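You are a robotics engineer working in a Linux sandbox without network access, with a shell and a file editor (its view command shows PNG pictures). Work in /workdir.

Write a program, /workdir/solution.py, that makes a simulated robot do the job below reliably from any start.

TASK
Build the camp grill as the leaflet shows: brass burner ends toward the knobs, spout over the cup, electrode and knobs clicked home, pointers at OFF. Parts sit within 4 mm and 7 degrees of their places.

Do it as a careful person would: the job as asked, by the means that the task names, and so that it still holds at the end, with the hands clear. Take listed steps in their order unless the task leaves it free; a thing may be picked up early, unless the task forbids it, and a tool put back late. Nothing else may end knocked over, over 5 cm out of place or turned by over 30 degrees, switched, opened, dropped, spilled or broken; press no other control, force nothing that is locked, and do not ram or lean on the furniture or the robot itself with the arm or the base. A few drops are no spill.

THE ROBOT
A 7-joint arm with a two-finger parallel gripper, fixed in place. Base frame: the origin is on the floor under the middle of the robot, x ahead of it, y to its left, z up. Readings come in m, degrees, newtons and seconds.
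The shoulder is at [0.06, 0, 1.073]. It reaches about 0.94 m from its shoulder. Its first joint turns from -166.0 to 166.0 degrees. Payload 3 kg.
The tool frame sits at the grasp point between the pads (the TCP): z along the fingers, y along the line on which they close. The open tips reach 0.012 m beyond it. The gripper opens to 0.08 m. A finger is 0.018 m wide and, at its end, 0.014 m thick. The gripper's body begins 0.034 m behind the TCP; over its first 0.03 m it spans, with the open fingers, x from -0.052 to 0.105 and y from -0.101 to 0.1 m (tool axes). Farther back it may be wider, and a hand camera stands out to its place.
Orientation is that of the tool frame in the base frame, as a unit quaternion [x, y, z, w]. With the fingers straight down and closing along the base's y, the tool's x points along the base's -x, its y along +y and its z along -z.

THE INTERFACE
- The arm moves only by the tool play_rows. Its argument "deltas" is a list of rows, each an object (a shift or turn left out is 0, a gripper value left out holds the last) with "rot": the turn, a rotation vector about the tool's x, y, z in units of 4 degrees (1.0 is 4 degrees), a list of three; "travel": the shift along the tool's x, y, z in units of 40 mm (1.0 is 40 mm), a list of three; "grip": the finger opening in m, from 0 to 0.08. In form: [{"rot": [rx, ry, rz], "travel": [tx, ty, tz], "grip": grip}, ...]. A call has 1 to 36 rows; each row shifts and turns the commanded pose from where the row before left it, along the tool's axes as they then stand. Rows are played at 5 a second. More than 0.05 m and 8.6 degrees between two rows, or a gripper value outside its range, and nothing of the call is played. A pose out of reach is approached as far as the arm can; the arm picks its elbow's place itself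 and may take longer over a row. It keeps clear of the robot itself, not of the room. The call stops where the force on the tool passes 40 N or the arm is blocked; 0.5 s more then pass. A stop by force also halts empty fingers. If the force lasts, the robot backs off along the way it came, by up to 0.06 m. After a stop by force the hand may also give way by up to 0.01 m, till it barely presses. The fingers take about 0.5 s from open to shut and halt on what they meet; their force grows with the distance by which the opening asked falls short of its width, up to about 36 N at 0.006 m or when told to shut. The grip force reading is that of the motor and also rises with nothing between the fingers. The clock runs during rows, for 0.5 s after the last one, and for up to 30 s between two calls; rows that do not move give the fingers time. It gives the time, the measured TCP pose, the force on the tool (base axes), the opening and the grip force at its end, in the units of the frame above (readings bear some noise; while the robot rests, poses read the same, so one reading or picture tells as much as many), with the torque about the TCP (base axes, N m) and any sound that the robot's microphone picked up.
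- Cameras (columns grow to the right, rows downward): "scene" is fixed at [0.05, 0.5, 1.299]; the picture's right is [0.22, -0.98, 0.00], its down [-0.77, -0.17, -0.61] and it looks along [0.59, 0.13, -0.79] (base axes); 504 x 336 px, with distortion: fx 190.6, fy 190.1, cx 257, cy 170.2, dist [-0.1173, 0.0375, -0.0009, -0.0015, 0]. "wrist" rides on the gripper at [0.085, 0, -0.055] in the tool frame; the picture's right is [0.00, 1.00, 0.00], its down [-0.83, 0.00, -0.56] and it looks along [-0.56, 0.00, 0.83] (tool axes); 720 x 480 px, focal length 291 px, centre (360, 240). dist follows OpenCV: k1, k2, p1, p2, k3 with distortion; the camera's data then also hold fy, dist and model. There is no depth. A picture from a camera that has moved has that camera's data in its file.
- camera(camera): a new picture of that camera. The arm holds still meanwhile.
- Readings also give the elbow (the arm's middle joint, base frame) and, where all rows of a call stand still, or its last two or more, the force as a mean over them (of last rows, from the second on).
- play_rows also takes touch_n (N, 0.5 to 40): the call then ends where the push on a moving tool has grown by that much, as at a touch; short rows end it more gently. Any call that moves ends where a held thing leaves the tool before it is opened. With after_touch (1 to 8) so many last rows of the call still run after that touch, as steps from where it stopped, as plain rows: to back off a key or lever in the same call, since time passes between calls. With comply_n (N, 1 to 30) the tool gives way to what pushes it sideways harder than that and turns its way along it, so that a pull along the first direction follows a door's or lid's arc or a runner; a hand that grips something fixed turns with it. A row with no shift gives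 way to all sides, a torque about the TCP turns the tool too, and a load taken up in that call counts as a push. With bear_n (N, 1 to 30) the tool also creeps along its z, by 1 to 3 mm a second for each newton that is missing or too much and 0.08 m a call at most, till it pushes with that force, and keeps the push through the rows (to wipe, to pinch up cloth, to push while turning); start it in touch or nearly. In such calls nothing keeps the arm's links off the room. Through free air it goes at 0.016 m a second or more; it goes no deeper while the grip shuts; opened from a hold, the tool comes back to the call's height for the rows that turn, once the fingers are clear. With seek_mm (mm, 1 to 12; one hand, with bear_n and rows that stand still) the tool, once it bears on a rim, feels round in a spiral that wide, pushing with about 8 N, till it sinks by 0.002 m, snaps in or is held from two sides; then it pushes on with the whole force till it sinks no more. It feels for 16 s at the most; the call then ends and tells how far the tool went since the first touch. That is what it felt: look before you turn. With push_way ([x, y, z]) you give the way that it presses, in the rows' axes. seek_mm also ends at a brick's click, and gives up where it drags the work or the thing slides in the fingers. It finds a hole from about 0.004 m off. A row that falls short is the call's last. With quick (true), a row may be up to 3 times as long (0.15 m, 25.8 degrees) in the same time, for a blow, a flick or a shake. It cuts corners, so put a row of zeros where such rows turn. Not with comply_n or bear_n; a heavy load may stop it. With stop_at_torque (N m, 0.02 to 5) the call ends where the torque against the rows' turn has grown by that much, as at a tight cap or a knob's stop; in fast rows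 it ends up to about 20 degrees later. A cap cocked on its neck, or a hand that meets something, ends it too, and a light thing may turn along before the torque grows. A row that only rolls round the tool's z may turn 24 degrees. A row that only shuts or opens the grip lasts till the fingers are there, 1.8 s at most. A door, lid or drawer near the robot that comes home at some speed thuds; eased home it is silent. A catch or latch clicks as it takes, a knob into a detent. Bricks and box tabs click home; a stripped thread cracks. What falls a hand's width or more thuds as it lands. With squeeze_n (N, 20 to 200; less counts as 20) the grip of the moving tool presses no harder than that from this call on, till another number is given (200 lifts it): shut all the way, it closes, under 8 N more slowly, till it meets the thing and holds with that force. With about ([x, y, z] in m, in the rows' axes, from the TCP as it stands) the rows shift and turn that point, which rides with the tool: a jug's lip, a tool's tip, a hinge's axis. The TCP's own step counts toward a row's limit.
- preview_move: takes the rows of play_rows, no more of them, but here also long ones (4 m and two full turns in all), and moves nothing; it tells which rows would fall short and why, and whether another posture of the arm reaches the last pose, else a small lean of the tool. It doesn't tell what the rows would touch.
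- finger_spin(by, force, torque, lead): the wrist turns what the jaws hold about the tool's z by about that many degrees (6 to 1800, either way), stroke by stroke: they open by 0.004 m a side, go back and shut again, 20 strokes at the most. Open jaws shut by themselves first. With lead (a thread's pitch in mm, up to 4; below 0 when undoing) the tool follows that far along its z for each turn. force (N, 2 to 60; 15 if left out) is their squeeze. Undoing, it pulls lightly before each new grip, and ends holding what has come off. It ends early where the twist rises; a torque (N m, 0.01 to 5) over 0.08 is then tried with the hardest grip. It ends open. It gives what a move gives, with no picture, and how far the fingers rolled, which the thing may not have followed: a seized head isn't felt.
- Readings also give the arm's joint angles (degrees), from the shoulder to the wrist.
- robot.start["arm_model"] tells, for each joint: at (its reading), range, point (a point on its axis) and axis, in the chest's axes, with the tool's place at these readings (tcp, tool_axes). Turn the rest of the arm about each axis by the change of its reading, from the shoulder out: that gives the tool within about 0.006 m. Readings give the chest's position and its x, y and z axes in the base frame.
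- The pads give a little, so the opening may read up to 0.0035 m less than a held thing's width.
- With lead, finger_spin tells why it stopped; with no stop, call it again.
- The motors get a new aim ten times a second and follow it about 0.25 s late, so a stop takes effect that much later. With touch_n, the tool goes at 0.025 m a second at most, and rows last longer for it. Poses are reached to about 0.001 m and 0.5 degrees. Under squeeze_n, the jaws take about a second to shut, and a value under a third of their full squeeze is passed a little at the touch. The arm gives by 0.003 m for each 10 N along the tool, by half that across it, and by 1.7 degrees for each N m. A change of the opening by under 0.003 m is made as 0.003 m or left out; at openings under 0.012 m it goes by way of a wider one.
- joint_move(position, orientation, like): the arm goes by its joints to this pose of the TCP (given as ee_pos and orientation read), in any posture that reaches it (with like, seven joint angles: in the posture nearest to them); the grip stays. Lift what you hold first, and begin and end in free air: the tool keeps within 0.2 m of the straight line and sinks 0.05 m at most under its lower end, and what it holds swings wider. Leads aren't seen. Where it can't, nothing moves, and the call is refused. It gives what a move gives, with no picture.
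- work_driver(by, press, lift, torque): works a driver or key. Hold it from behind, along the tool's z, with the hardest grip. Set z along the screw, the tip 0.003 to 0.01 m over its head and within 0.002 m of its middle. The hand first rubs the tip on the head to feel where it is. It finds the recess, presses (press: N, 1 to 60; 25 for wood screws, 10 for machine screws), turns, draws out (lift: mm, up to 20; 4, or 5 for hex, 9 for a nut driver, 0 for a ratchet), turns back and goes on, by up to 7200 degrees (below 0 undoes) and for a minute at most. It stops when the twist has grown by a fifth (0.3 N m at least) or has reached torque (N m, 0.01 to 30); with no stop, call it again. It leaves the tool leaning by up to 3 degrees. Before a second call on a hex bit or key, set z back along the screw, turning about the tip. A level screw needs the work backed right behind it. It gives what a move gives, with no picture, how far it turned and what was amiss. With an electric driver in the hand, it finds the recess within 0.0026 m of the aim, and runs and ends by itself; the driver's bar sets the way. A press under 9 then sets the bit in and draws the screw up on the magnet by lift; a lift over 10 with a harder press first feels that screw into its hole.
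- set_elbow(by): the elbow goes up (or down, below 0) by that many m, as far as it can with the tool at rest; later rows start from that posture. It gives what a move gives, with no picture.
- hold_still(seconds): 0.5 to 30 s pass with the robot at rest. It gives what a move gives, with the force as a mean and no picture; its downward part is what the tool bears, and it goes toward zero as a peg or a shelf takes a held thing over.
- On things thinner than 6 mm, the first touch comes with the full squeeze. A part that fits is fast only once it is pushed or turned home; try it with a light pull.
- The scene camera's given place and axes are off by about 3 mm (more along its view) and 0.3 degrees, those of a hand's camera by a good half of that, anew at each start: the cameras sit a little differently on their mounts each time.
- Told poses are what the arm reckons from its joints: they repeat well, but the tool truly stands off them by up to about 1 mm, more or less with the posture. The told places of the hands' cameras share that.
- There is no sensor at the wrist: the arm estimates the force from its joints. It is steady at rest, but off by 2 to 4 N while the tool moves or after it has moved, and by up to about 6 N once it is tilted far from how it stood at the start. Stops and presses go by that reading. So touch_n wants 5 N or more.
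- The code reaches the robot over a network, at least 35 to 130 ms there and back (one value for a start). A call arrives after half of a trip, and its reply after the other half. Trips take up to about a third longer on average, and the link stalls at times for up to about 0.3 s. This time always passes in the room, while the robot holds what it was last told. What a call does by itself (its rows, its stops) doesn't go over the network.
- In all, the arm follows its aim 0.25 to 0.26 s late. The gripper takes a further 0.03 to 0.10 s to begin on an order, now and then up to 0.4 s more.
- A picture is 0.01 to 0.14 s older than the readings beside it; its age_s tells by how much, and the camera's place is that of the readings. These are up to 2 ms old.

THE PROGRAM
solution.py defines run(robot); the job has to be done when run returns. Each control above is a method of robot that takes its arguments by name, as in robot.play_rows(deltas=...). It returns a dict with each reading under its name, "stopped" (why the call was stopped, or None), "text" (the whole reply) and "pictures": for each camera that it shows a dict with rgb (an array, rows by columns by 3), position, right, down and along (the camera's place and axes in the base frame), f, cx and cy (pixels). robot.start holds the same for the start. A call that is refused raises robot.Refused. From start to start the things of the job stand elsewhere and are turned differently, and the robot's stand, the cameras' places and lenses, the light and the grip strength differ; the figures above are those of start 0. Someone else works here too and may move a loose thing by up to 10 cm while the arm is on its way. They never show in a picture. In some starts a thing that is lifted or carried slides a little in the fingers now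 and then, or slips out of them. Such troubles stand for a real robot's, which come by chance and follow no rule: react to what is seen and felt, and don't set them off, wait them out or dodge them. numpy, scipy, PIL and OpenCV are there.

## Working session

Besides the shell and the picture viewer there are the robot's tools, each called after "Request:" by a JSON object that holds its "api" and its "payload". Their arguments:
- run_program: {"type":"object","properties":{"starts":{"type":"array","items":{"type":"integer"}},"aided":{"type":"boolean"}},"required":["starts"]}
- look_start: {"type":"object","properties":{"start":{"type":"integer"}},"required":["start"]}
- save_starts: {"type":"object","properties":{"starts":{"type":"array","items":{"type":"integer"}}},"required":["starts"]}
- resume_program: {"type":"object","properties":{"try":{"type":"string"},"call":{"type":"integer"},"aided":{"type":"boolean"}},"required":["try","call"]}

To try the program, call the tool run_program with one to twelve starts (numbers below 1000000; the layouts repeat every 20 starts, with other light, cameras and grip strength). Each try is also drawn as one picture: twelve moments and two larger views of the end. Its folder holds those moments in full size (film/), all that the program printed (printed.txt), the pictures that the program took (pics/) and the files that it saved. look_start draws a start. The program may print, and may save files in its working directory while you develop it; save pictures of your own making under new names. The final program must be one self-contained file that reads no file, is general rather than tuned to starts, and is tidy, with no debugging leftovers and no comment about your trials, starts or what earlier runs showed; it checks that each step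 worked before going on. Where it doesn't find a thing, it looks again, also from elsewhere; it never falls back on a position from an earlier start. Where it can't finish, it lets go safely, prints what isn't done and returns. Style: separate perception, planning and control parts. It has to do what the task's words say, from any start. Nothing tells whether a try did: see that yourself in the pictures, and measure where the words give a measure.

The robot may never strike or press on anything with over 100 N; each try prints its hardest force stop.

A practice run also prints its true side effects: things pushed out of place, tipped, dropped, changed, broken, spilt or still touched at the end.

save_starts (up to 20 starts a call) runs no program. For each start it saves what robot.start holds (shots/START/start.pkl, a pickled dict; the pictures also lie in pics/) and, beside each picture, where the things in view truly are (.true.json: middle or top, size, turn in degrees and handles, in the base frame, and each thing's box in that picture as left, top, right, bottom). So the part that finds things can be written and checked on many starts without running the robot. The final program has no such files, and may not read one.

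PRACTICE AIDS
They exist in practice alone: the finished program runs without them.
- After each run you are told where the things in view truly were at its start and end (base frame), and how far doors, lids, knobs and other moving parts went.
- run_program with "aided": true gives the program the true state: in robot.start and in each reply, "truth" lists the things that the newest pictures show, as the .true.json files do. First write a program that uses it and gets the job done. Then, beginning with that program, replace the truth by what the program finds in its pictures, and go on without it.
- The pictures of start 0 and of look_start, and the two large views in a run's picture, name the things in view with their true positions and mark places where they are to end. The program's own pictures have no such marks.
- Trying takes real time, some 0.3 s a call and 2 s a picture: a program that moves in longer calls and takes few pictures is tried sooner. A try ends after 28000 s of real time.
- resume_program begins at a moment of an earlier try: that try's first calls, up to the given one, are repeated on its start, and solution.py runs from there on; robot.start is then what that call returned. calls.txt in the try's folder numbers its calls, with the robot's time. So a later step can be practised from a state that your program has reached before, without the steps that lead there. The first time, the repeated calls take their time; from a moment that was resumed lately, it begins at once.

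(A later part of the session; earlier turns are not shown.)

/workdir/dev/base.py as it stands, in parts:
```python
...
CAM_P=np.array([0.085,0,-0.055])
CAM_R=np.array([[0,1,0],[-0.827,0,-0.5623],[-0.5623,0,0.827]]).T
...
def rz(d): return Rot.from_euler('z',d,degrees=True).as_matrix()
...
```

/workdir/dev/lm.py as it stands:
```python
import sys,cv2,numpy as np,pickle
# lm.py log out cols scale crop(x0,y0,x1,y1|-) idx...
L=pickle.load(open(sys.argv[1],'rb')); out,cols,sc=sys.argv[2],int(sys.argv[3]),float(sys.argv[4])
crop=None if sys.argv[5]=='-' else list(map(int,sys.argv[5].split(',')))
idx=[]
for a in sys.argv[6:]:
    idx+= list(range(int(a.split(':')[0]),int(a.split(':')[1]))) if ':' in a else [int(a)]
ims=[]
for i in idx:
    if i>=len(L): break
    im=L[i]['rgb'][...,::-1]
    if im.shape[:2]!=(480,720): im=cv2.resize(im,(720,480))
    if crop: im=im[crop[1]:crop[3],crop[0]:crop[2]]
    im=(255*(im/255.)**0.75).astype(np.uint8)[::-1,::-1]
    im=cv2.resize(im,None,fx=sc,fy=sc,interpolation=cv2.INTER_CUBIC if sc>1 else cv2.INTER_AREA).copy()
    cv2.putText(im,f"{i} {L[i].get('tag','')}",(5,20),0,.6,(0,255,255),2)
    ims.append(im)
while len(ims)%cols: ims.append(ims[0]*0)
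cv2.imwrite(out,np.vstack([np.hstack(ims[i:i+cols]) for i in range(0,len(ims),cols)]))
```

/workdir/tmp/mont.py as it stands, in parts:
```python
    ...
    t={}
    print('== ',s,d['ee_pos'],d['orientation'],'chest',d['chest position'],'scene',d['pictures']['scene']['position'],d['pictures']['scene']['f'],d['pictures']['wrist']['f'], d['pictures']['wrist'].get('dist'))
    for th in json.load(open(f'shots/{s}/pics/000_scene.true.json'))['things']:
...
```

View /workdir/tmp/a.png

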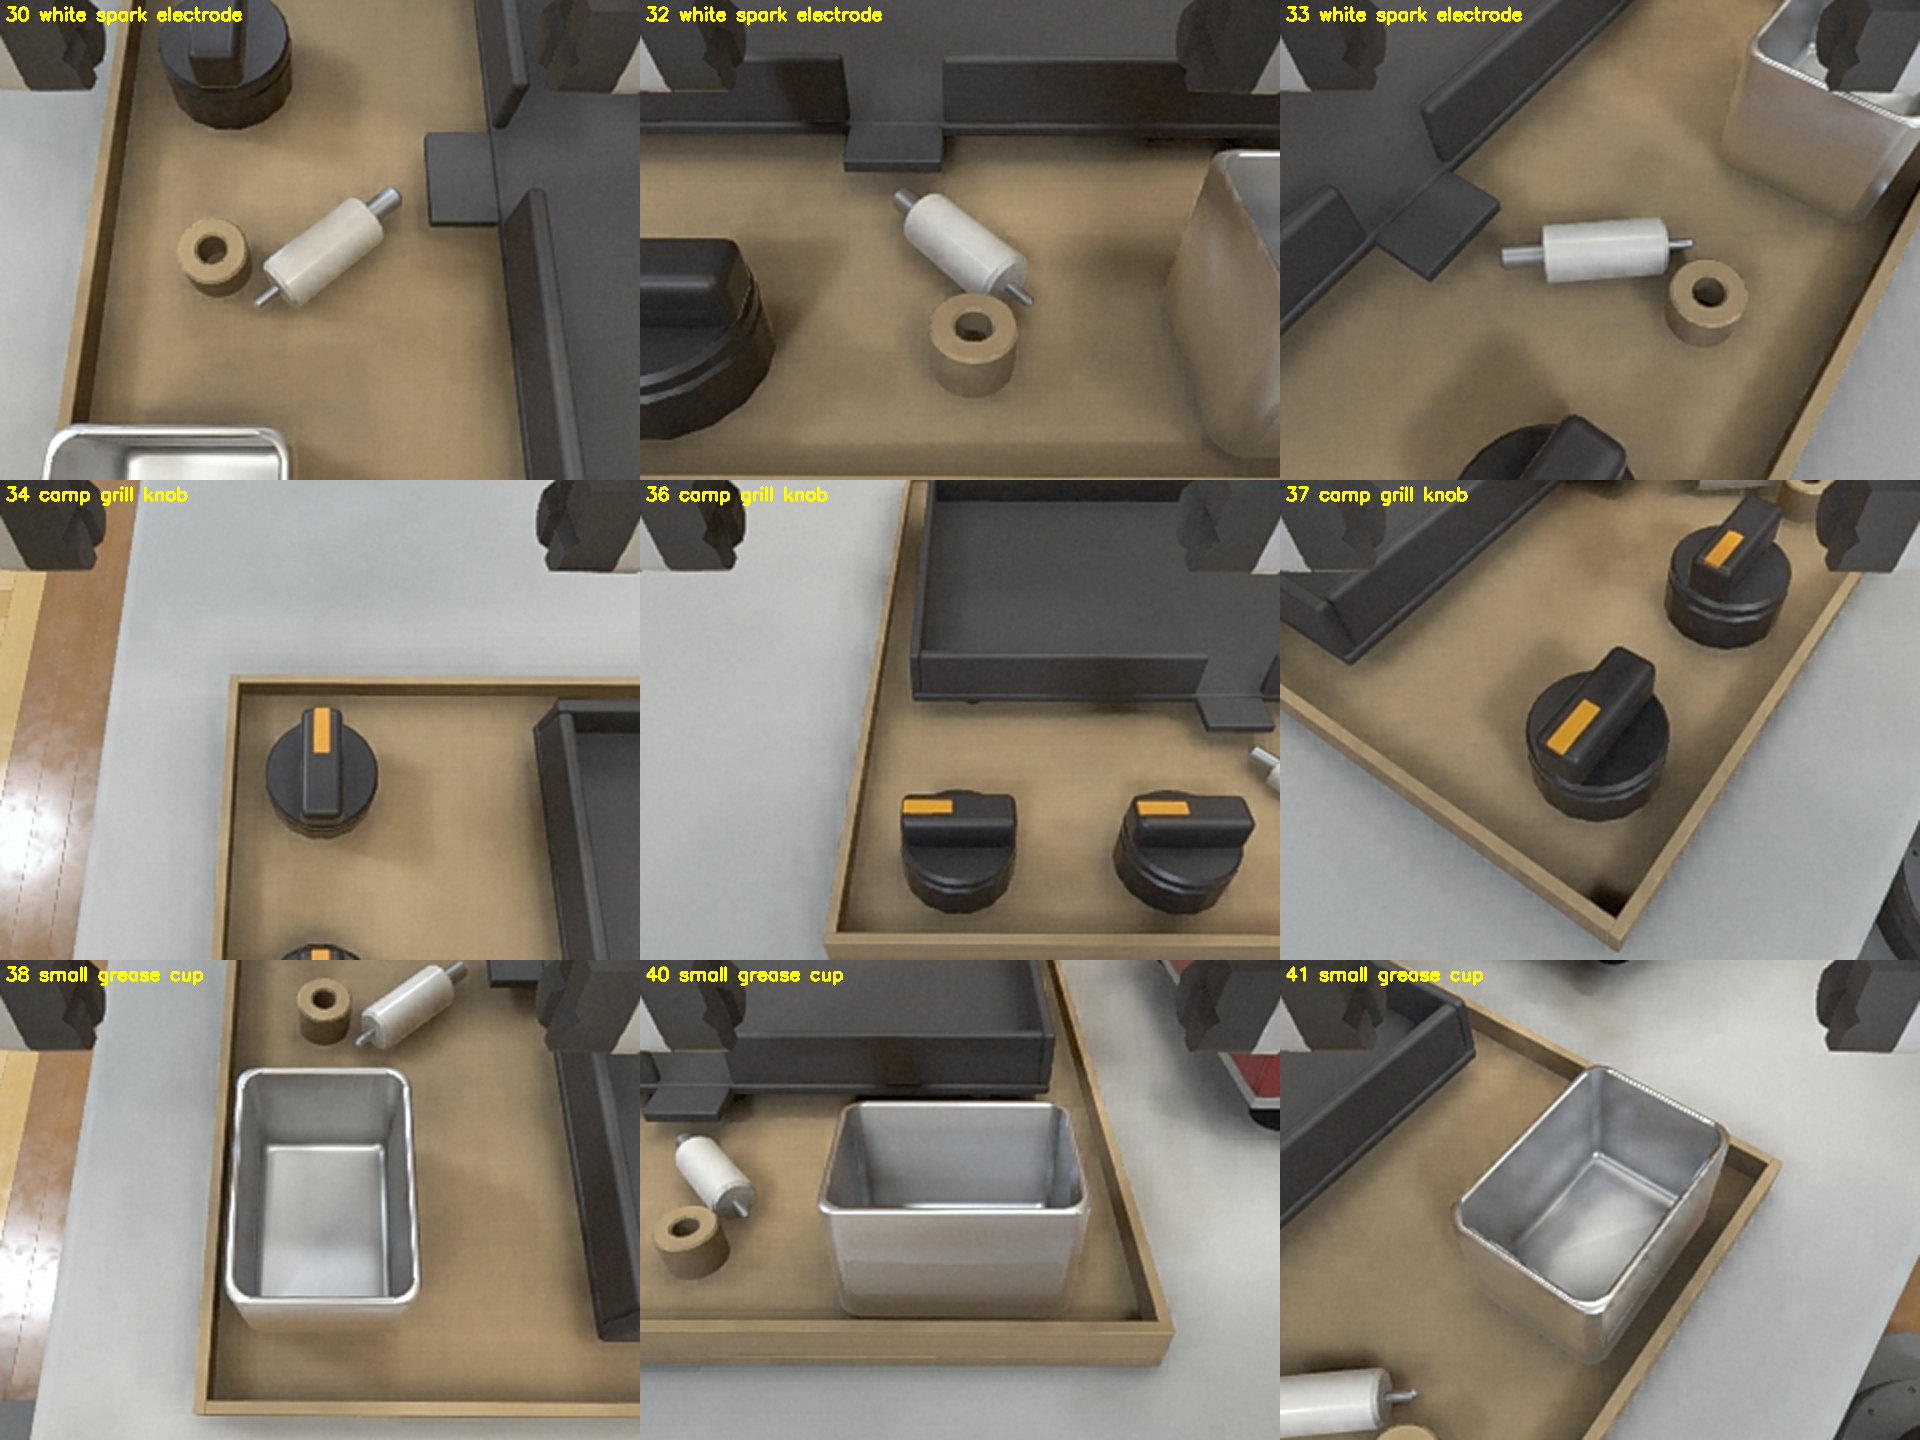

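View /workdir/tmp/b.png

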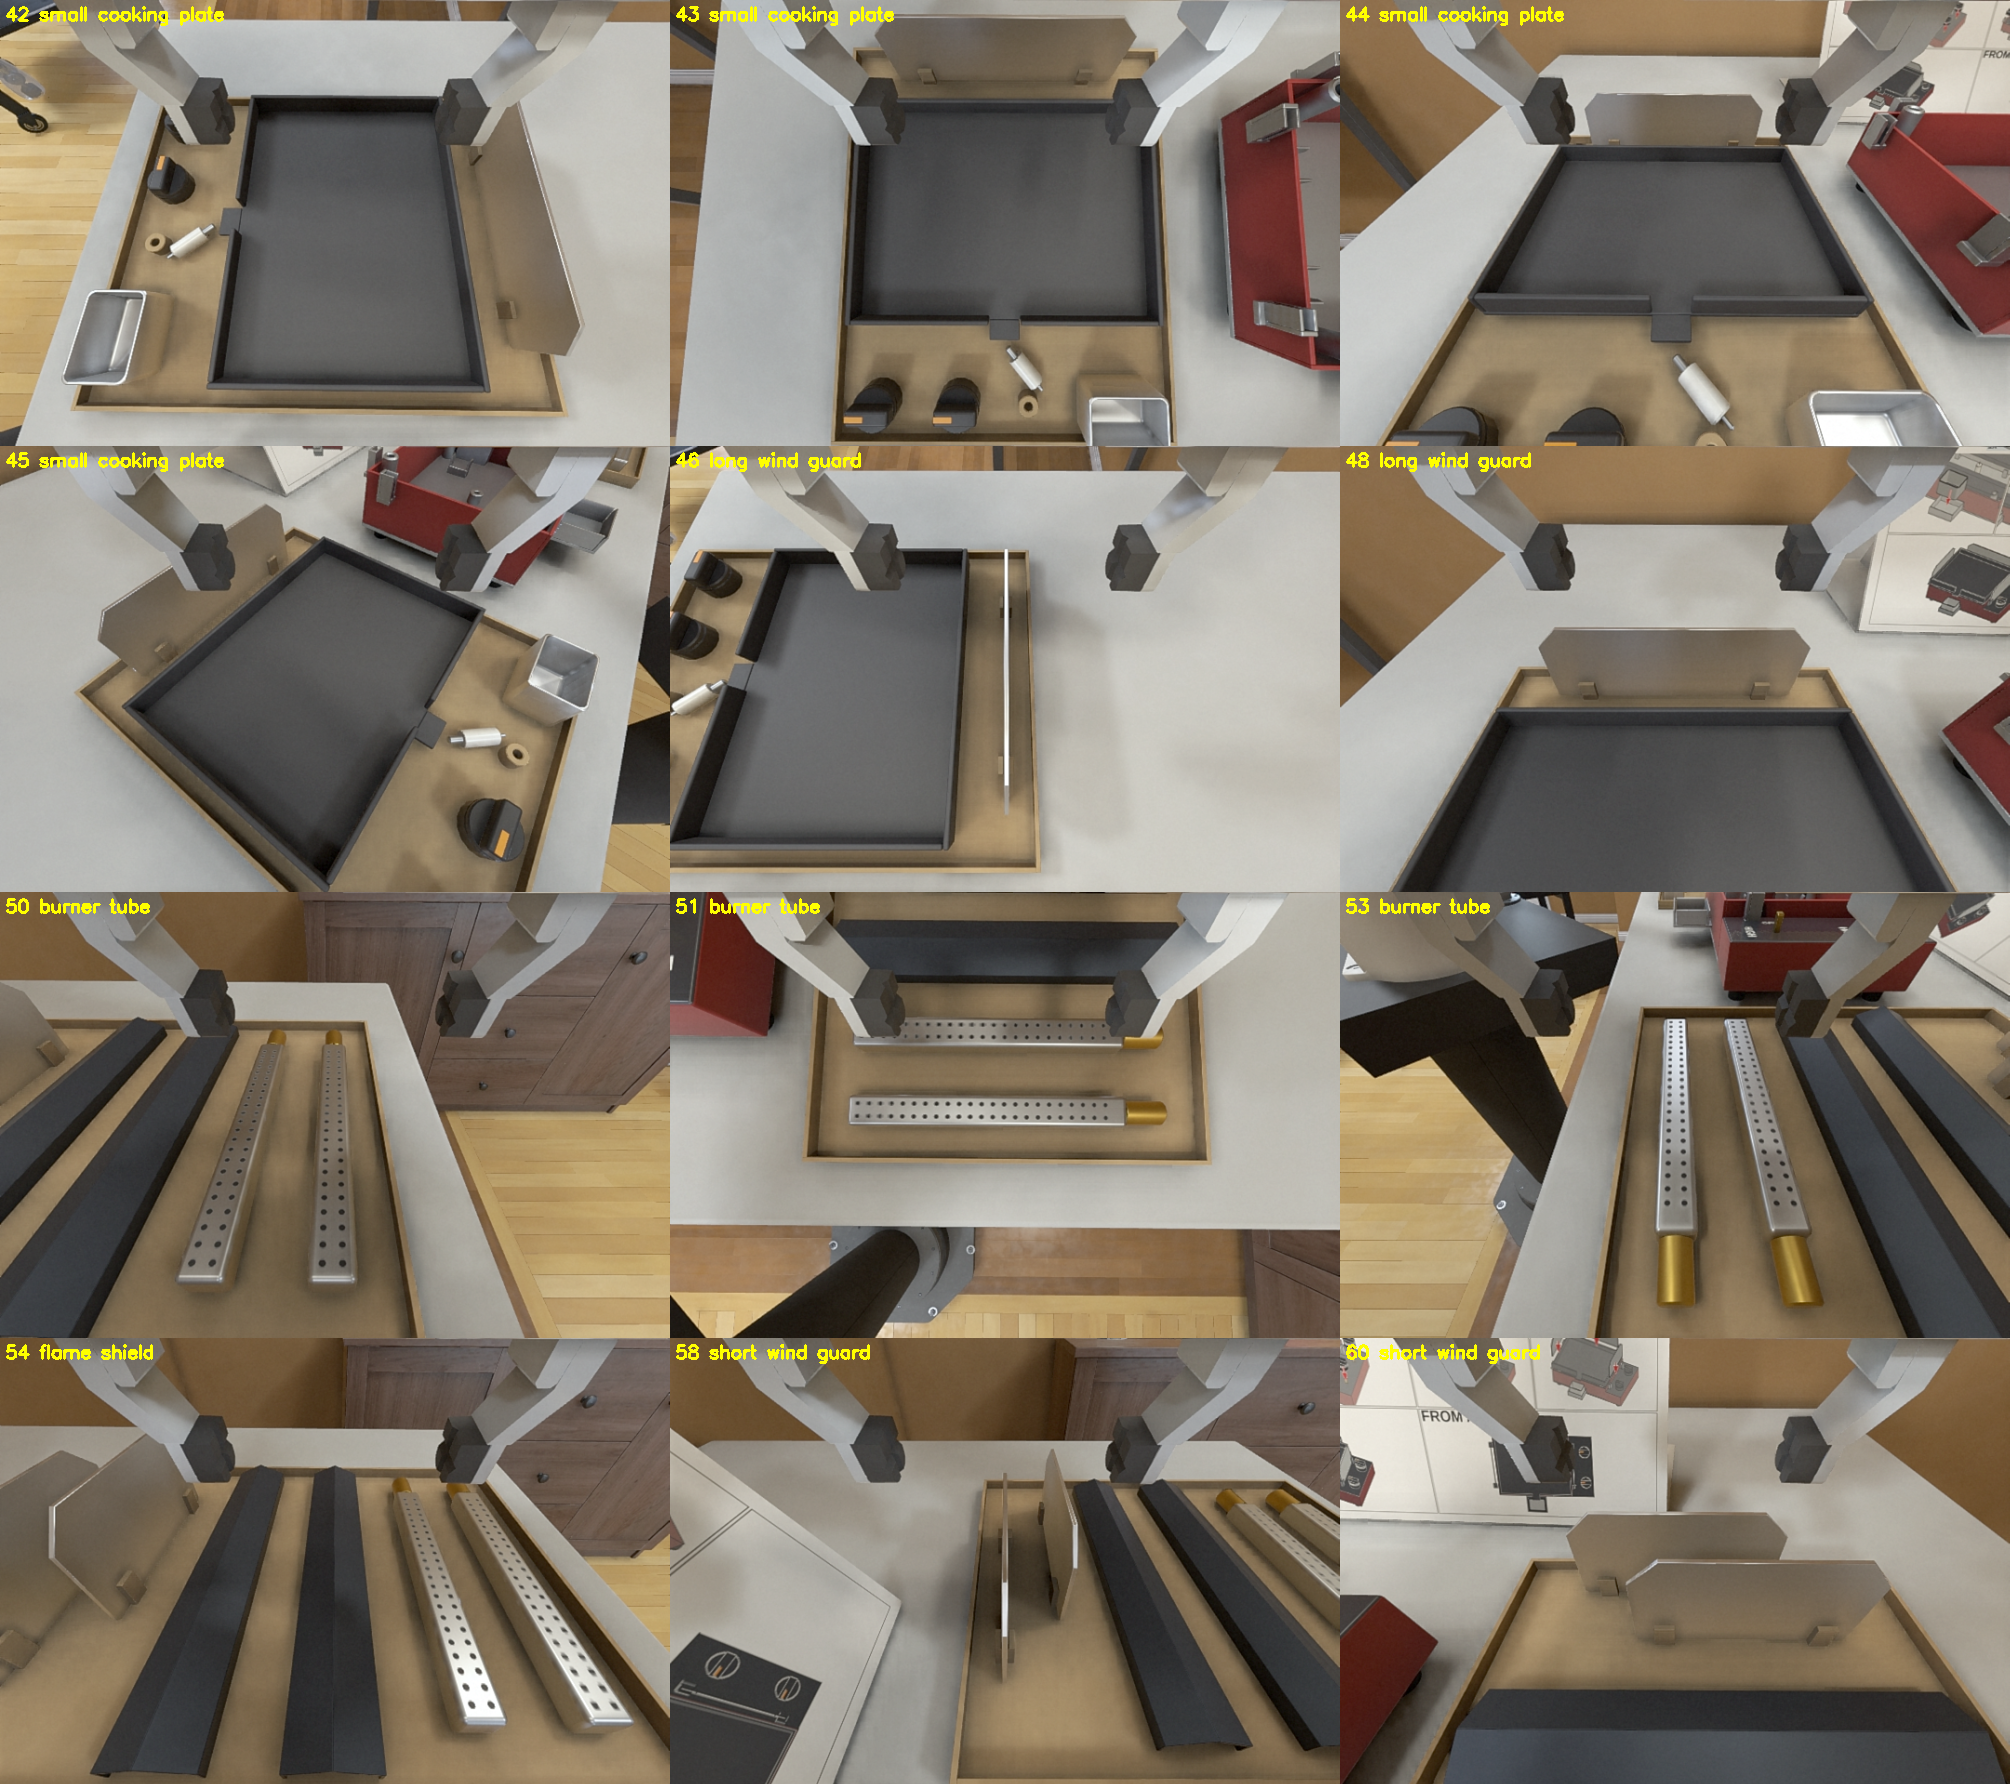

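```bash
cd /workdir && cat > dev/rect.py <<'E'
import sys,cv2,numpy as np,pickle
sys.path.insert(0,'/workdir/dev')
from base import *
def camof(d): return np.array(d['position']),np.array([d['right'],d['down'],d['along']]).T
def rectify(d,O,R,plane,h,ra,rb,res=0.1,cam=None,grid=5,gam=.75):
    """plane 'z': axes x,y at z=h; 'y': axes x,z at y=h; 'x': axes y,z at x=h (mm)"""
    c,C=cam if cam is not None else camof(d)
    a=np.arange(ra[0],ra[1],res); b=np.arange(rb[1],rb[0],-res)
    A,B=np.meshgrid(a,b); H=np.full_like(A,h)
    P=np.stack({'z':(A,B,H),'y':(A,H,B),'x':(H,A,B)}[plane],-1)/1e3
    X=(P@R.T+O-c)@C
    u=X[...,0]/X[...,2]*d['f']+d['cx']-.5; v=X[...,1]/X[...,2]*d['f']+d['cy']-.5
    im=cv2.remap(d['rgb'][...,::-1],u.astype('f4'),v.astype('f4'),cv2.INTER_CUBIC)
    im=(255*(im/255.)**gam).astype(np.uint8).copy()
    ov=im.copy()
    for g in np.arange(np.ceil(ra[0]/grid)*grid,ra[1],grid):
        x=int(round((g-ra[0])/res)); cv2.line(ov,(x,0),(x,im.shape[0]),(0,255,0),1)
    for g in np.arange(np.ceil(rb[0]/grid)*grid,rb[1],grid):
        y=int(round((rb[1]-g)/res)); cv2.line(ov,(0,y),(im.shape[1],y),(0,255,0),1)
    im=cv2.addWeighted(im,.8,ov,.2,0)
    for g in np.arange(np.ceil(ra[0]/grid/2)*grid*2,ra[1],grid*2):
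        cv2.putText(im,f'{g:g}',(int((g-ra[0])/res)-8,12),0,.4,(0,255,255),1)
    for g in np.arange(np.ceil(rb[0]/grid/2)*grid*2,rb[1],grid*2):
        cv2.putText(im,f'{g:g}',(0,int((rb[1]-g)/res)+4),0,.4,(0,255,255),1)
    return im
def grid(ims,cols,out):
    h=max(i.shape[0] for i in ims); w=max(i.shape[1] for i in ims)
    ims=[np.pad(i,((0,h-i.shape[0]+3),(0,w-i.shape[1]+3),(0,0))) for i in ims]
    while len(ims)%cols: ims.append(ims[0]*0)
    cv2.imwrite(out,np.vstack([np.hstack(ims[i:i+cols]) for i in range(0,len(ims),cols)]))
E
cat > tmp/ba.py <<'E'
import sys; sys.path.insert(0,'dev')
from rect import *
from scipy.optimize import least_squares
L=pickle.load(open('runs/004_start16/log.pkl','rb'))
d=L[0]; print({k:v for k,v in d.items() if k not in('rgb','truth')})
for d in L[:62:6]:
    c,C=camof(d); print(np.round(d['R'].T@(c-d['p'])*1e3,2), np.round(Rot.from_matrix(CAM_R.T@d['R'].T@C).as_rotvec()*57.3,2), d['age_s'])
R=rz(-46); O=np.array([.34,.337,.74])+R@[-.03,.017,0]; O[2]=.74
ims=[rectify(L[i],O,R,'z',70,(-150,210),(-150,120),.37,grid=10) for i in (0,7,17,23)]
grid(ims,2,'tmp/a.png')
E
python3 tmp/ba.py
```

```text
{'position': array([0.3127, 0.3896, 1.0371]), 'right': array([ 0.721 ,  0.6929, -0.0009]), 'down': array([ 0.6824, -0.7099,  0.1747]), 'along': array([ 0.1204, -0.1265, -0.9846]), 'f': 291.2, 'cx': 360.0, 'cy': 240.0, 'age_s': 0.109, 'tag': 'all', 'p': array([0.3522, 0.349 , 0.9515]), 'R': array([[-0.63164514,  0.72083709, -0.28533894],
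       [ 0.65822369,  0.69310103,  0.29385802],
       [ 0.40959247, -0.00220286, -0.91226595]]), 'w': 0.0801, 'q': [33.3, -4.0, 10.4, 143.2, 35.4, 46.7, 63.8]}
[ 86.73  -0.52 -54.89] [-0.03  0.07  0.03] 0.109
[ 86.85  -0.64 -54.97] [-0.17  0.03 -0.06] 0.111
[ 85.55   1.53 -55.02] [ 0.03 -0.08 -0.08] 0.136
[ 83.81   0.51 -55.62] [0.09 0.05 0.02] 0.11
[ 84.33  -1.6  -55.09] [-0.03  0.06  0.07] 0.121
[ 83.92   0.57 -55.68] [ 0.1  -0.01 -0.07] 0.131
[ 85.52   1.44 -55.24] [-0.09 -0.06  0.03] 0.121
[ 83.7   0.2 -55.3] [ 0.    0.05 -0.04] 0.125
[ 85.35   1.42 -55.6 ] [ 0.02 -0.07 -0.08] 0.127
[ 86.36  -0.46 -55.58] [-0.03 -0.04  0.03] 0.129
[ 85.39   1.51 -55.54] [ 0.08 -0.03 -0.03] 0.118
```

View /workdir/tmp/a.png

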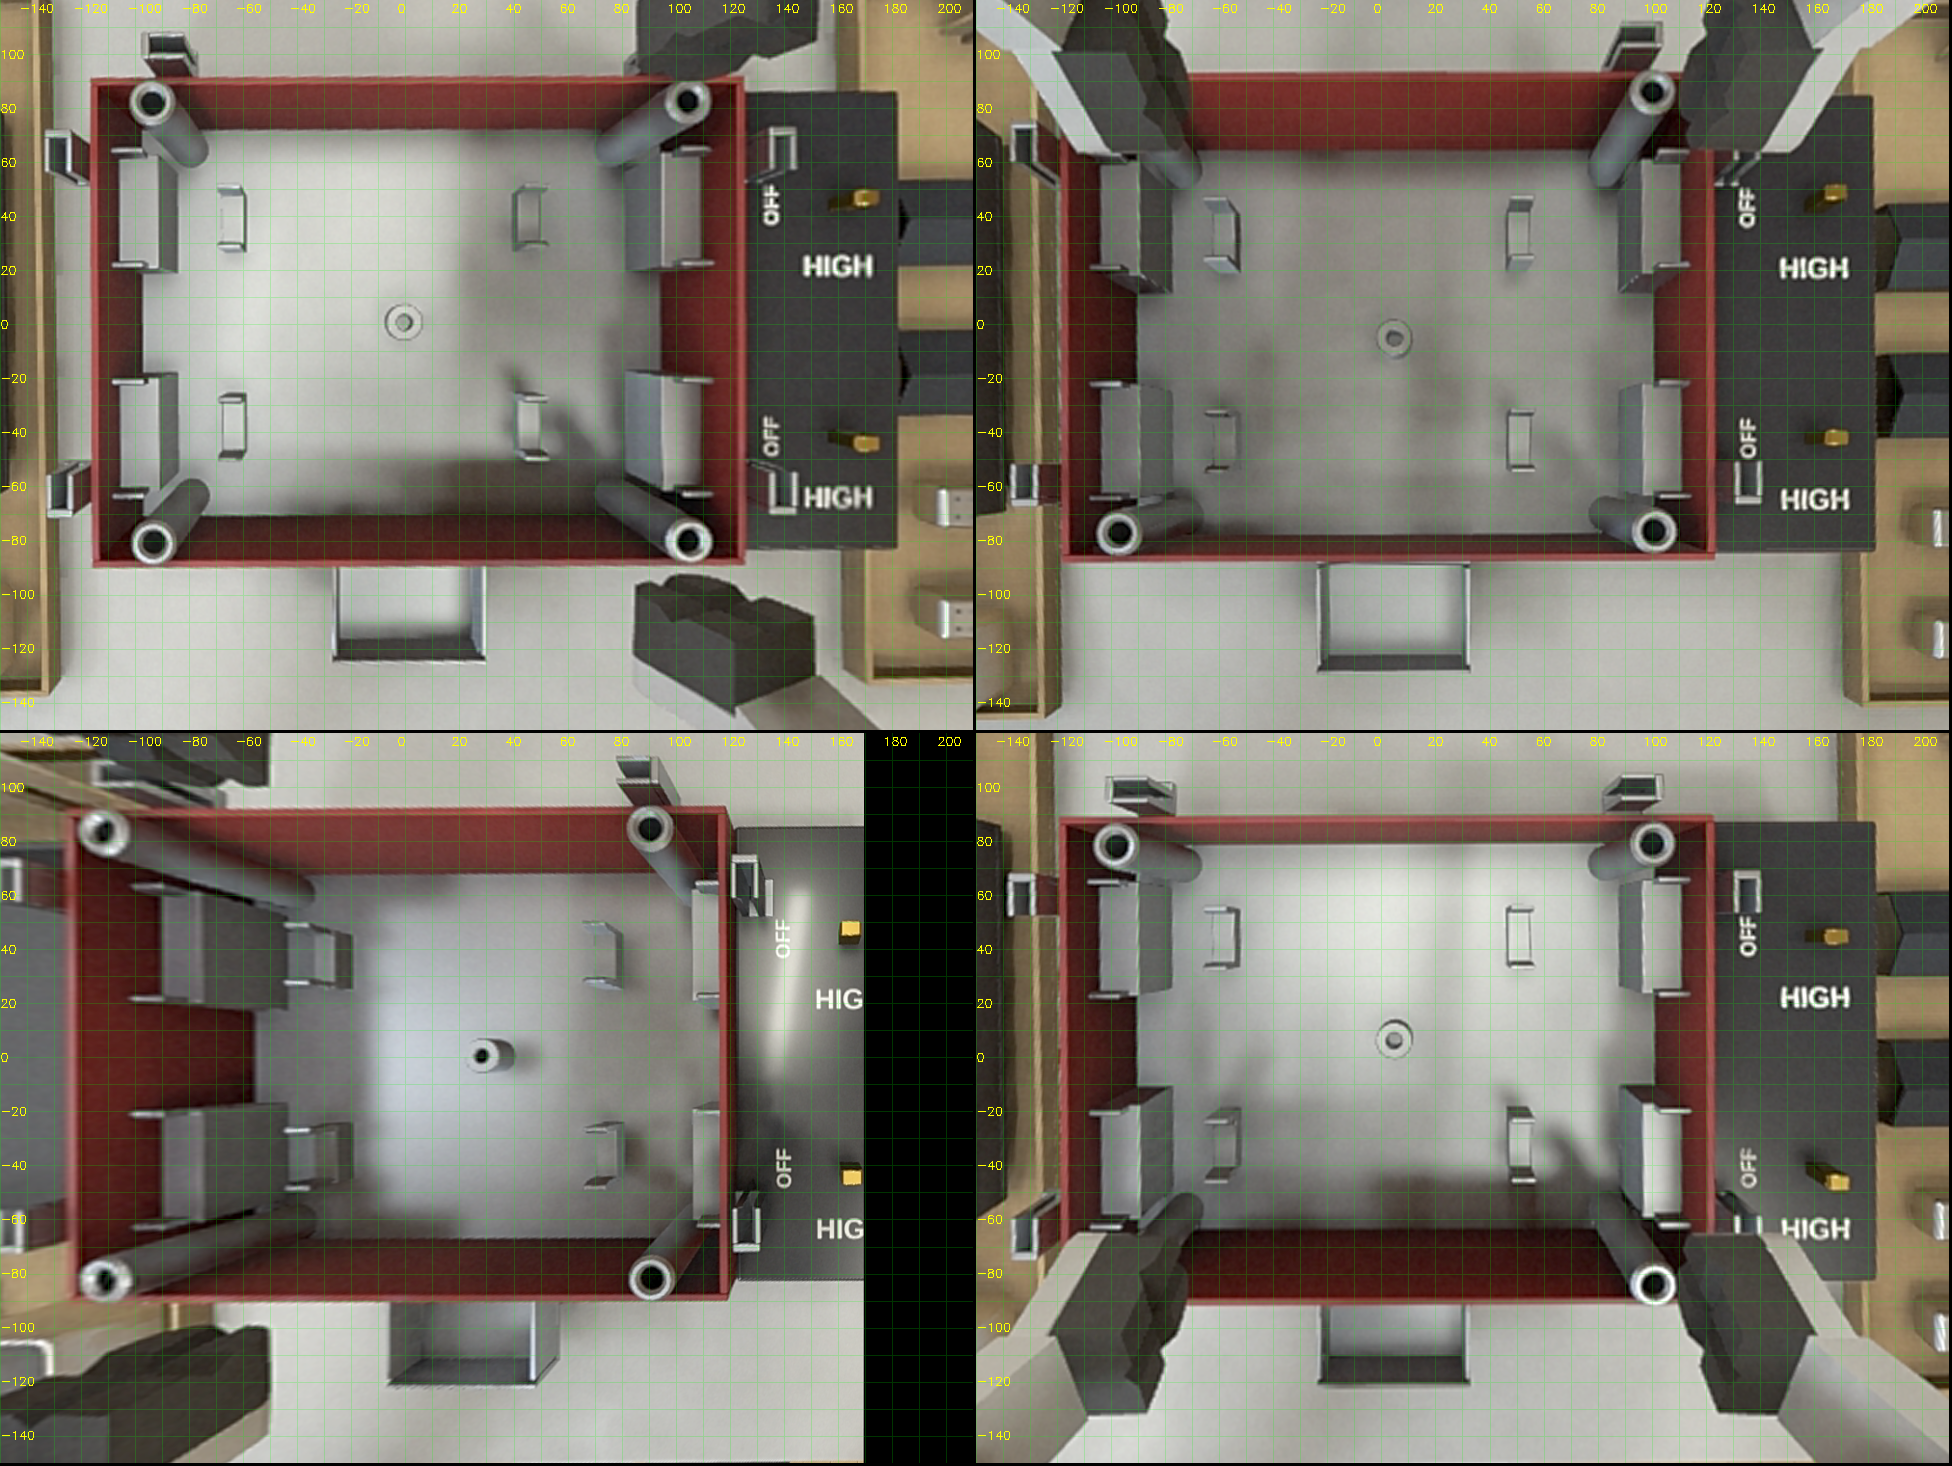

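```bash
cd /workdir && cat > tmp/ba.py <<'E'
import sys; sys.path.insert(0,'dev')
from rect import *
L=pickle.load(open('runs/004_start16/log.pkl','rb'))
A=[];B=[]
for d in L:
    c,C=camof(d); A.append((c-d['p']-d['R']@CAM_P)*1e3); B.append(Rot.from_matrix(C@CAM_R.T@d['R'].T).as_rotvec()*57.3)
A=np.array(A);B=np.array(B); print(A.mean(0),A.std(0),B.mean(0),B.std(0))
Bt=np.array([d['R'].T@b for d,b in zip(L,B)]); print(Bt.mean(0),Bt.std(0))
for s in range(20):
    d=pickle.load(open(f'shots/{s}/start.pkl','rb')); w=d['pictures']['wrist']
    R=np.array(d['arm_model']['tool_axes']).T
    c,C=camof(w)
    print(s,np.round((c-d['ee_pos']-R@CAM_P)*1e3,1),np.round(Rot.from_matrix(CAM_R.T@R.T@C).as_rotvec()*57.3,2), np.round((np.array(d['arm_model']['tcp'])+d['chest position']-d['ee_pos'])*1e3,1))
ims=[]
for s in range(20):
    d=pickle.load(open(f'shots/{s}/start.pkl','rb')); w=d['pictures']['wrist']['rgb']
    ims.append(cv2.resize(np.hstack([w[300:400,170:260],w[300:400,460:550]])[...,::-1],None,fx=2,fy=2))
grid(ims,5,'tmp/a.png')
E
python3 tmp/ba.py
```

```text
[-1.32796953  0.64986384  0.32255601] [0.14343707 0.15048391 0.17507158] [-0.05018541 -0.03972709  0.00582512] [0.04507812 0.03890371 0.0484423 ]
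[ 0.02115722 -0.00969142 -0.0011756 ] [0.05670131 0.06219928 0.04895119]
0 [-0.5  1.3  0.1] [-0.03 -0.   -0.02] [-0.  -0.1 -0.2]
1 [0.3 1.7 0.4] [-0.03 -0.09 -0.07] [-0.1  0.1 -0.1]
2 [0.4 1.6 0.4] [ 0.02 -0.12 -0.03] [-0.1  0.   0. ]
3 [ 0.8 -0.3  0.4] [-0.03 -0.05  0.03] [-0.3 -0.2 -0.1]
4 [0.9 1.  0.4] [-0.04 -0.06 -0.01] [0. 0. 0.]
5 [-0.5  1.3  0.2] [-0.02  0.08 -0.03] [-0.2  0.  -0.1]
6 [ 1.2 -0.4  0.4] [-0.01  0.06 -0.  ] [-0.1  0.3  0.2]
7 [-0.2  1.4  0.4] [ 0.03 -0.01 -0.  ] [-0.1 -0.1 -0.2]
8 [-1.   0.5  0. ] [ 0.08 -0.07 -0.03] [ 0.1 -0.1 -0. ]
9 [ 0.9 -0.5  0.3] [ 0.01  0.05 -0.07] [ 0.2 -0.1  0.3]
10 [ 1.7 -0.4  0.2] [0.03 0.05 0.03] [0.3 0.  0.2]
11 [ 0.9 -1.   0.6] [-0.02  0.05  0.01] [-0.1 -0.2  0.2]
12 [ 0.3 -1.2  0.3] [ 0.05 -0.06 -0.02] [ 0.2 -0.2 -0.2]
13 [0.1 1.4 0.1] [ 0.05 -0.06  0.12] [-0.2  0.1  0. ]
14 [ 0.7 -0.9  0.2] [-0.05  0.07 -0.03] [0.1 0.1 0. ]
15 [0.6 0.9 0.3] [0.07 0.04 0.06] [-0.2 -0.1  0. ]
16 [-1.2  0.8  0.4] [-0.02 -0.05 -0.01] [-0.1  0.1  0. ]
17 [ 0.3 -1.2  0.3] [-0.08  0.05  0.05] [-0.4  0.2  0.2]
18 [0.9 0.4 0.1] [-0.07  0.05  0.03] [-0.1 -0.1 -0.1]
19 [ 0.4 -1.2  0.2] [-0.14 -0.04 -0.01] [0.  0.3 0.3]
```

View /workdir/tmp/a.png

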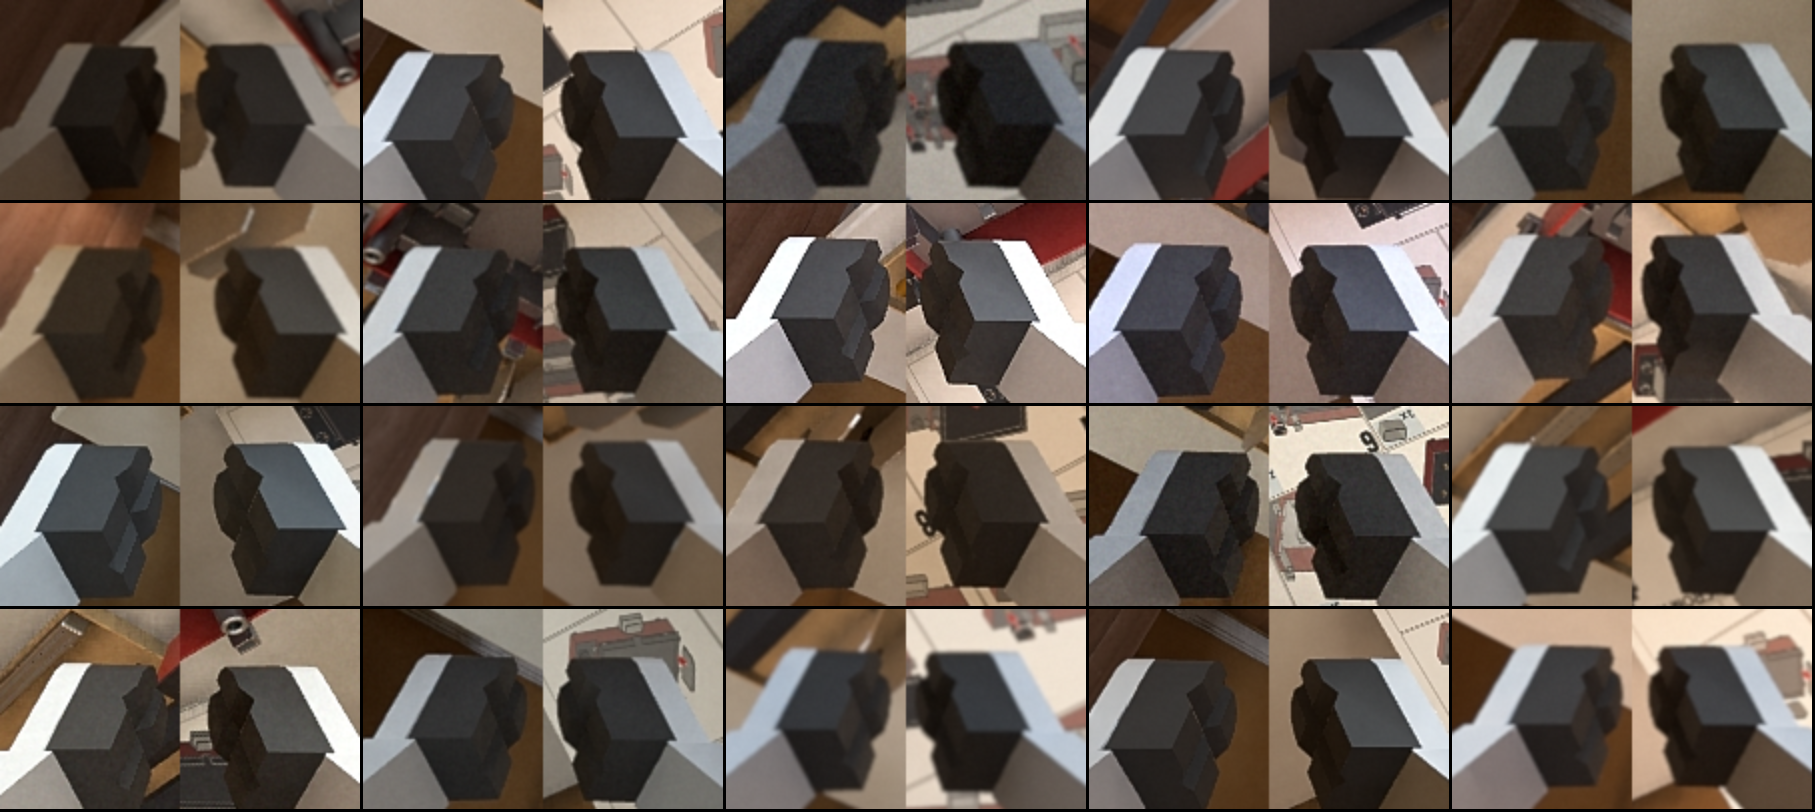

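```bash
cd /workdir && mkdir -p src && cat > src/10_geometry.py <<'E'
# ----------------------------------------------------------------------------
# Geometry: poses are 4 x 4 matrices, lengths are in mm and angles in degrees
# ----------------------------------------------------------------------------

UP = np.array([0.0, 0.0, 1.0])


def unit(v):
    v = np.asarray(v, float)
    return v / np.maximum(np.linalg.norm(v, axis=-1, keepdims=True), 1e-12)


def frame(rotation=None, position=(0, 0, 0)):
    pose = np.eye(4)
    if rotation is not None:
        pose[:3, :3] = rotation
    pose[:3, 3] = position
    return pose


def shift(x=0.0, y=0.0, z=0.0):
    return frame(None, (x, y, z))


def turn(x=0.0, y=0.0, z=0.0):
    """The turn by a rotation vector."""
    return frame(cv2.Rodrigues(np.radians([x, y, z]).astype(float))[0])


def planar(x, y, z, yaw):
    return shift(x, y, z) @ turn(z=yaw)


def inverse(pose):
    return frame(pose[:3, :3].T, -pose[:3, :3].T @ pose[:3, 3])


def apply(pose, points):
    return np.asarray(points, float) @ pose[:3, :3].T + pose[:3, 3]


def rotation_vector(pose):
    return np.degrees(Rotation.from_matrix(pose[:3, :3]).as_rotvec())


def from_twist(twist):
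    return shift(*twist[:3]) @ turn(*twist[3:])


def to_twist(pose):
    return np.r_[pose[:3, 3], rotation_vector(pose)]


def yaw_of(pose):
    return np.degrees(np.arctan2(pose[1, 0], pose[0, 0]))


def tilt_of(pose):
    return np.degrees(np.arccos(np.clip(pose[2, 2], -1, 1)))


def wrap(angle):
    return (angle + 180.0) % 360.0 - 180.0


def gap(a, b):
    """Distance and angle between two poses."""
    twist = to_twist(inverse(a) @ b)
    return np.linalg.norm(twist[:3]), np.linalg.norm(twist[3:])


def blend(a, b, share):
    between = a @ turn(*(share * rotation_vector(inverse(a) @ b)))
    between[:3, 3] = a[:3, 3] + share * (b[:3, 3] - a[:3, 3])
    return between


def raised(pose, height):
    return shift(z=height) @ pose


class Shape:
    """A rigid thing: convex solids that hide, and edges that show in pictures."""

    def __init__(self, spacing):
        self.spacing = spacing
        self.planes, self.corners, self.rods = [], [], []
        self.points = np.zeros((0, 3))
        self.tangents = np.zeros((0, 3))
        self.edge_ids = np.zeros(0, int)

    def _add_edge(self, points, tangents):
        number = self.edge_ids.max(initial=-1) + 1
        self.points = np.vstack([self.points, points])
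        self.tangents = np.vstack([self.tangents, np.broadcast_to(tangents, points.shape)])
        self.edge_ids = np.r_[self.edge_ids, np.full(len(points), number)]

    def line(self, *corners):
        corners = np.array(corners, float)
        for a, b in zip(corners[:-1], corners[1:]):
            count = max(2, round(np.linalg.norm(b - a) / self.spacing))
            share = (np.arange(count)[:, None] + 0.7) / (count + 0.4)
            self._add_edge(a + share * (b - a), unit(b - a))

    def loop(self, *corners):
        self.line(*corners, corners[0])

    def rectangle(self, xs, ys, z):
        self.loop((xs[0], ys[0], z), (xs[1], ys[0], z), (xs[1], ys[1], z), (xs[0], ys[1], z))

    def circle(self, x, y, z, radius):
        count = max(12, 2 * round(np.pi * radius / self.spacing))
        angle = (np.arange(count) + 0.5) * 2 * np.pi / count
        cos, sin = np.cos(angle), np.sin(angle)
        self._add_edge(np.c_[x + radius * cos, y + radius * sin, z + 0 * cos],
                       np.c_[-sin, cos, 0 * cos])

    def solid(self, corners):
        corners = np.array(corners, float)
        self.planes.append(np.unique(ConvexHull(corners).equations.round(5), axis=0))
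        self.corners.append(corners)

    def block(self, xs, ys, zs):
        self.solid([(x, y, z) for x in xs for y in ys for z in zs])

    def rod(self, x, y, zs, radius, outline=True):
        """An upright cylinder; its outline depends on where it is seen from."""
        angle = np.arange(12) * np.pi / 6
        self.solid([(x + radius * np.cos(a), y + radius * np.sin(a), z) for a in angle for z in zs])
        if outline:
            self.rods.append((x, y, zs, radius))

    def edges_from(self, eye):
        """Edge points and their tangents, with the rods' outlines as seen from eye."""
        points, tangents = [self.points], [self.tangents]
        for x, y, zs, radius in self.rods:
            count = max(3, round((zs[1] - zs[0]) / self.spacing))
            z = zs[0] + (np.arange(count) + 1) / (count + 1) * (zs[1] - zs[0])
            distance = np.hypot(eye[0] - x, eye[1] - y)
            if distance < 1.5 * radius:
                continue
            for side in (-1, 1):
                angle = np.arctan2(eye[1] - y, eye[0] - x) + side * np.arccos(radius / distance)
                points.append(np.c_[x + radius * np.cos(angle) + 0 * z, y + radius * np.sin(angle) + 0 * z, z])
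                tangents.append(np.tile(UP, (count, 1)))
        return np.vstack(points), np.vstack(tangents)

    def hides(self, eye, points, margin=-0.25):
        """Which points lie behind the solids, grown by margin, as seen from eye."""
        hidden = np.zeros(len(points), bool)
        rays = (points - eye).astype(np.float32)
        for planes in self.planes:
            room = (margin - planes[:, 3] - planes[:, :3] @ eye).astype(np.float32)[:, None]
            rate = planes[:, :3].astype(np.float32) @ rays.T
            rate[rate == 0] = 1e-9
            share = room / rate
            enter = np.where(rate < 0, share, 0).max(0)
            leave = np.where(rate > 0, share, 1).min(0)
            hidden |= np.maximum(enter, 0) < np.minimum(leave, 1)
        return hidden

    def distance(self, points):
        """A lower bound of each point's distance from the solids; below zero inside."""
        return np.min([(planes[:, :3] @ points.T + planes[:, 3:]).max(0) for planes in self.planes], 0)
E
cat > src/00_head.py <<'E'
"""Builds the camp grill with the wrist camera's help.

Order of work, as on the leaflet: electrode, burners, flame shields, grease cup,
knobs, cooking plate, wind guards.
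"""

import cv2
import numpy as np
from scipy.spatial import ConvexHull
from scipy.spatial.transform import Rotation
E
cat > dev/lib.py <<'E'
import glob,pickle,json,sys,time
def _load(g,upto='99'):
    for f in sorted(glob.glob('/workdir/src/*.py')):
        if f.split('/')[-1][:2]<=upto: exec(compile(open(f).read(),f,'exec'),g)
_load(globals())
def grid(ims,cols,out):
    h=max(i.shape[0] for i in ims); w=max(i.shape[1] for i in ims)
    ims=[np.pad(i,((0,h-i.shape[0]+3),(0,w-i.shape[1]+3),(0,0))) for i in ims]
    while len(ims)%cols: ims.append(ims[0]*0)
    cv2.imwrite(out,np.vstack([np.hstack(ims[i:i+cols]) for i in range(0,len(ims),cols)]))
np.set_printoptions(precision=2,suppress=True,linewidth=170)
E
cat > tmp/ba.py <<'E'
# feature-based bundle adjustment: mount + per view corrections
import sys; sys.path.insert(0,'dev')
from lib import *
from scipy.optimize import least_squares
from scipy.sparse import lil_matrix
L=pickle.load(open('runs/004_start16/log.pkl','rb'))
s=Shape(4)
def walls(s,X=120,Y=90,Z=70,t=3):
    s.rectangle((-X,X),(-Y,Y),Z); s.rectangle((-X+t,X-t),(-Y+t,Y-t),Z)
from rect import rectify,rz
R=rz(-46); O=np.array([.34,.337,.74])+R@[-.029,.018,0]; O[2]=.74
ims=[rectify(L[44],O,R,'x',-120,(-120,120),(-5,100),.25),rectify(L[15],O,R,'y',-90,(-120,120),(-5,100),.25),
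rectify(L[53],O,R,'x',192,(-120,120),(-5,100),.25),rectify(L[8],O,R,'y',-90,(-120,200),(-5,100),.33),
rectify(L[1],O,R,'x',-120,(-120,120),(-5,100),.25),rectify(L[24],O,R,'y',90,(-140,200),(-5,100),.35)]
grid(ims,2,'tmp/a.png')
E
python3 tmp/ba.py; python3 dev/lm.py runs/004_start16/log.pkl tmp/b.png 2 1.4 - 2 18 21 28
```

```text
(no output)
```

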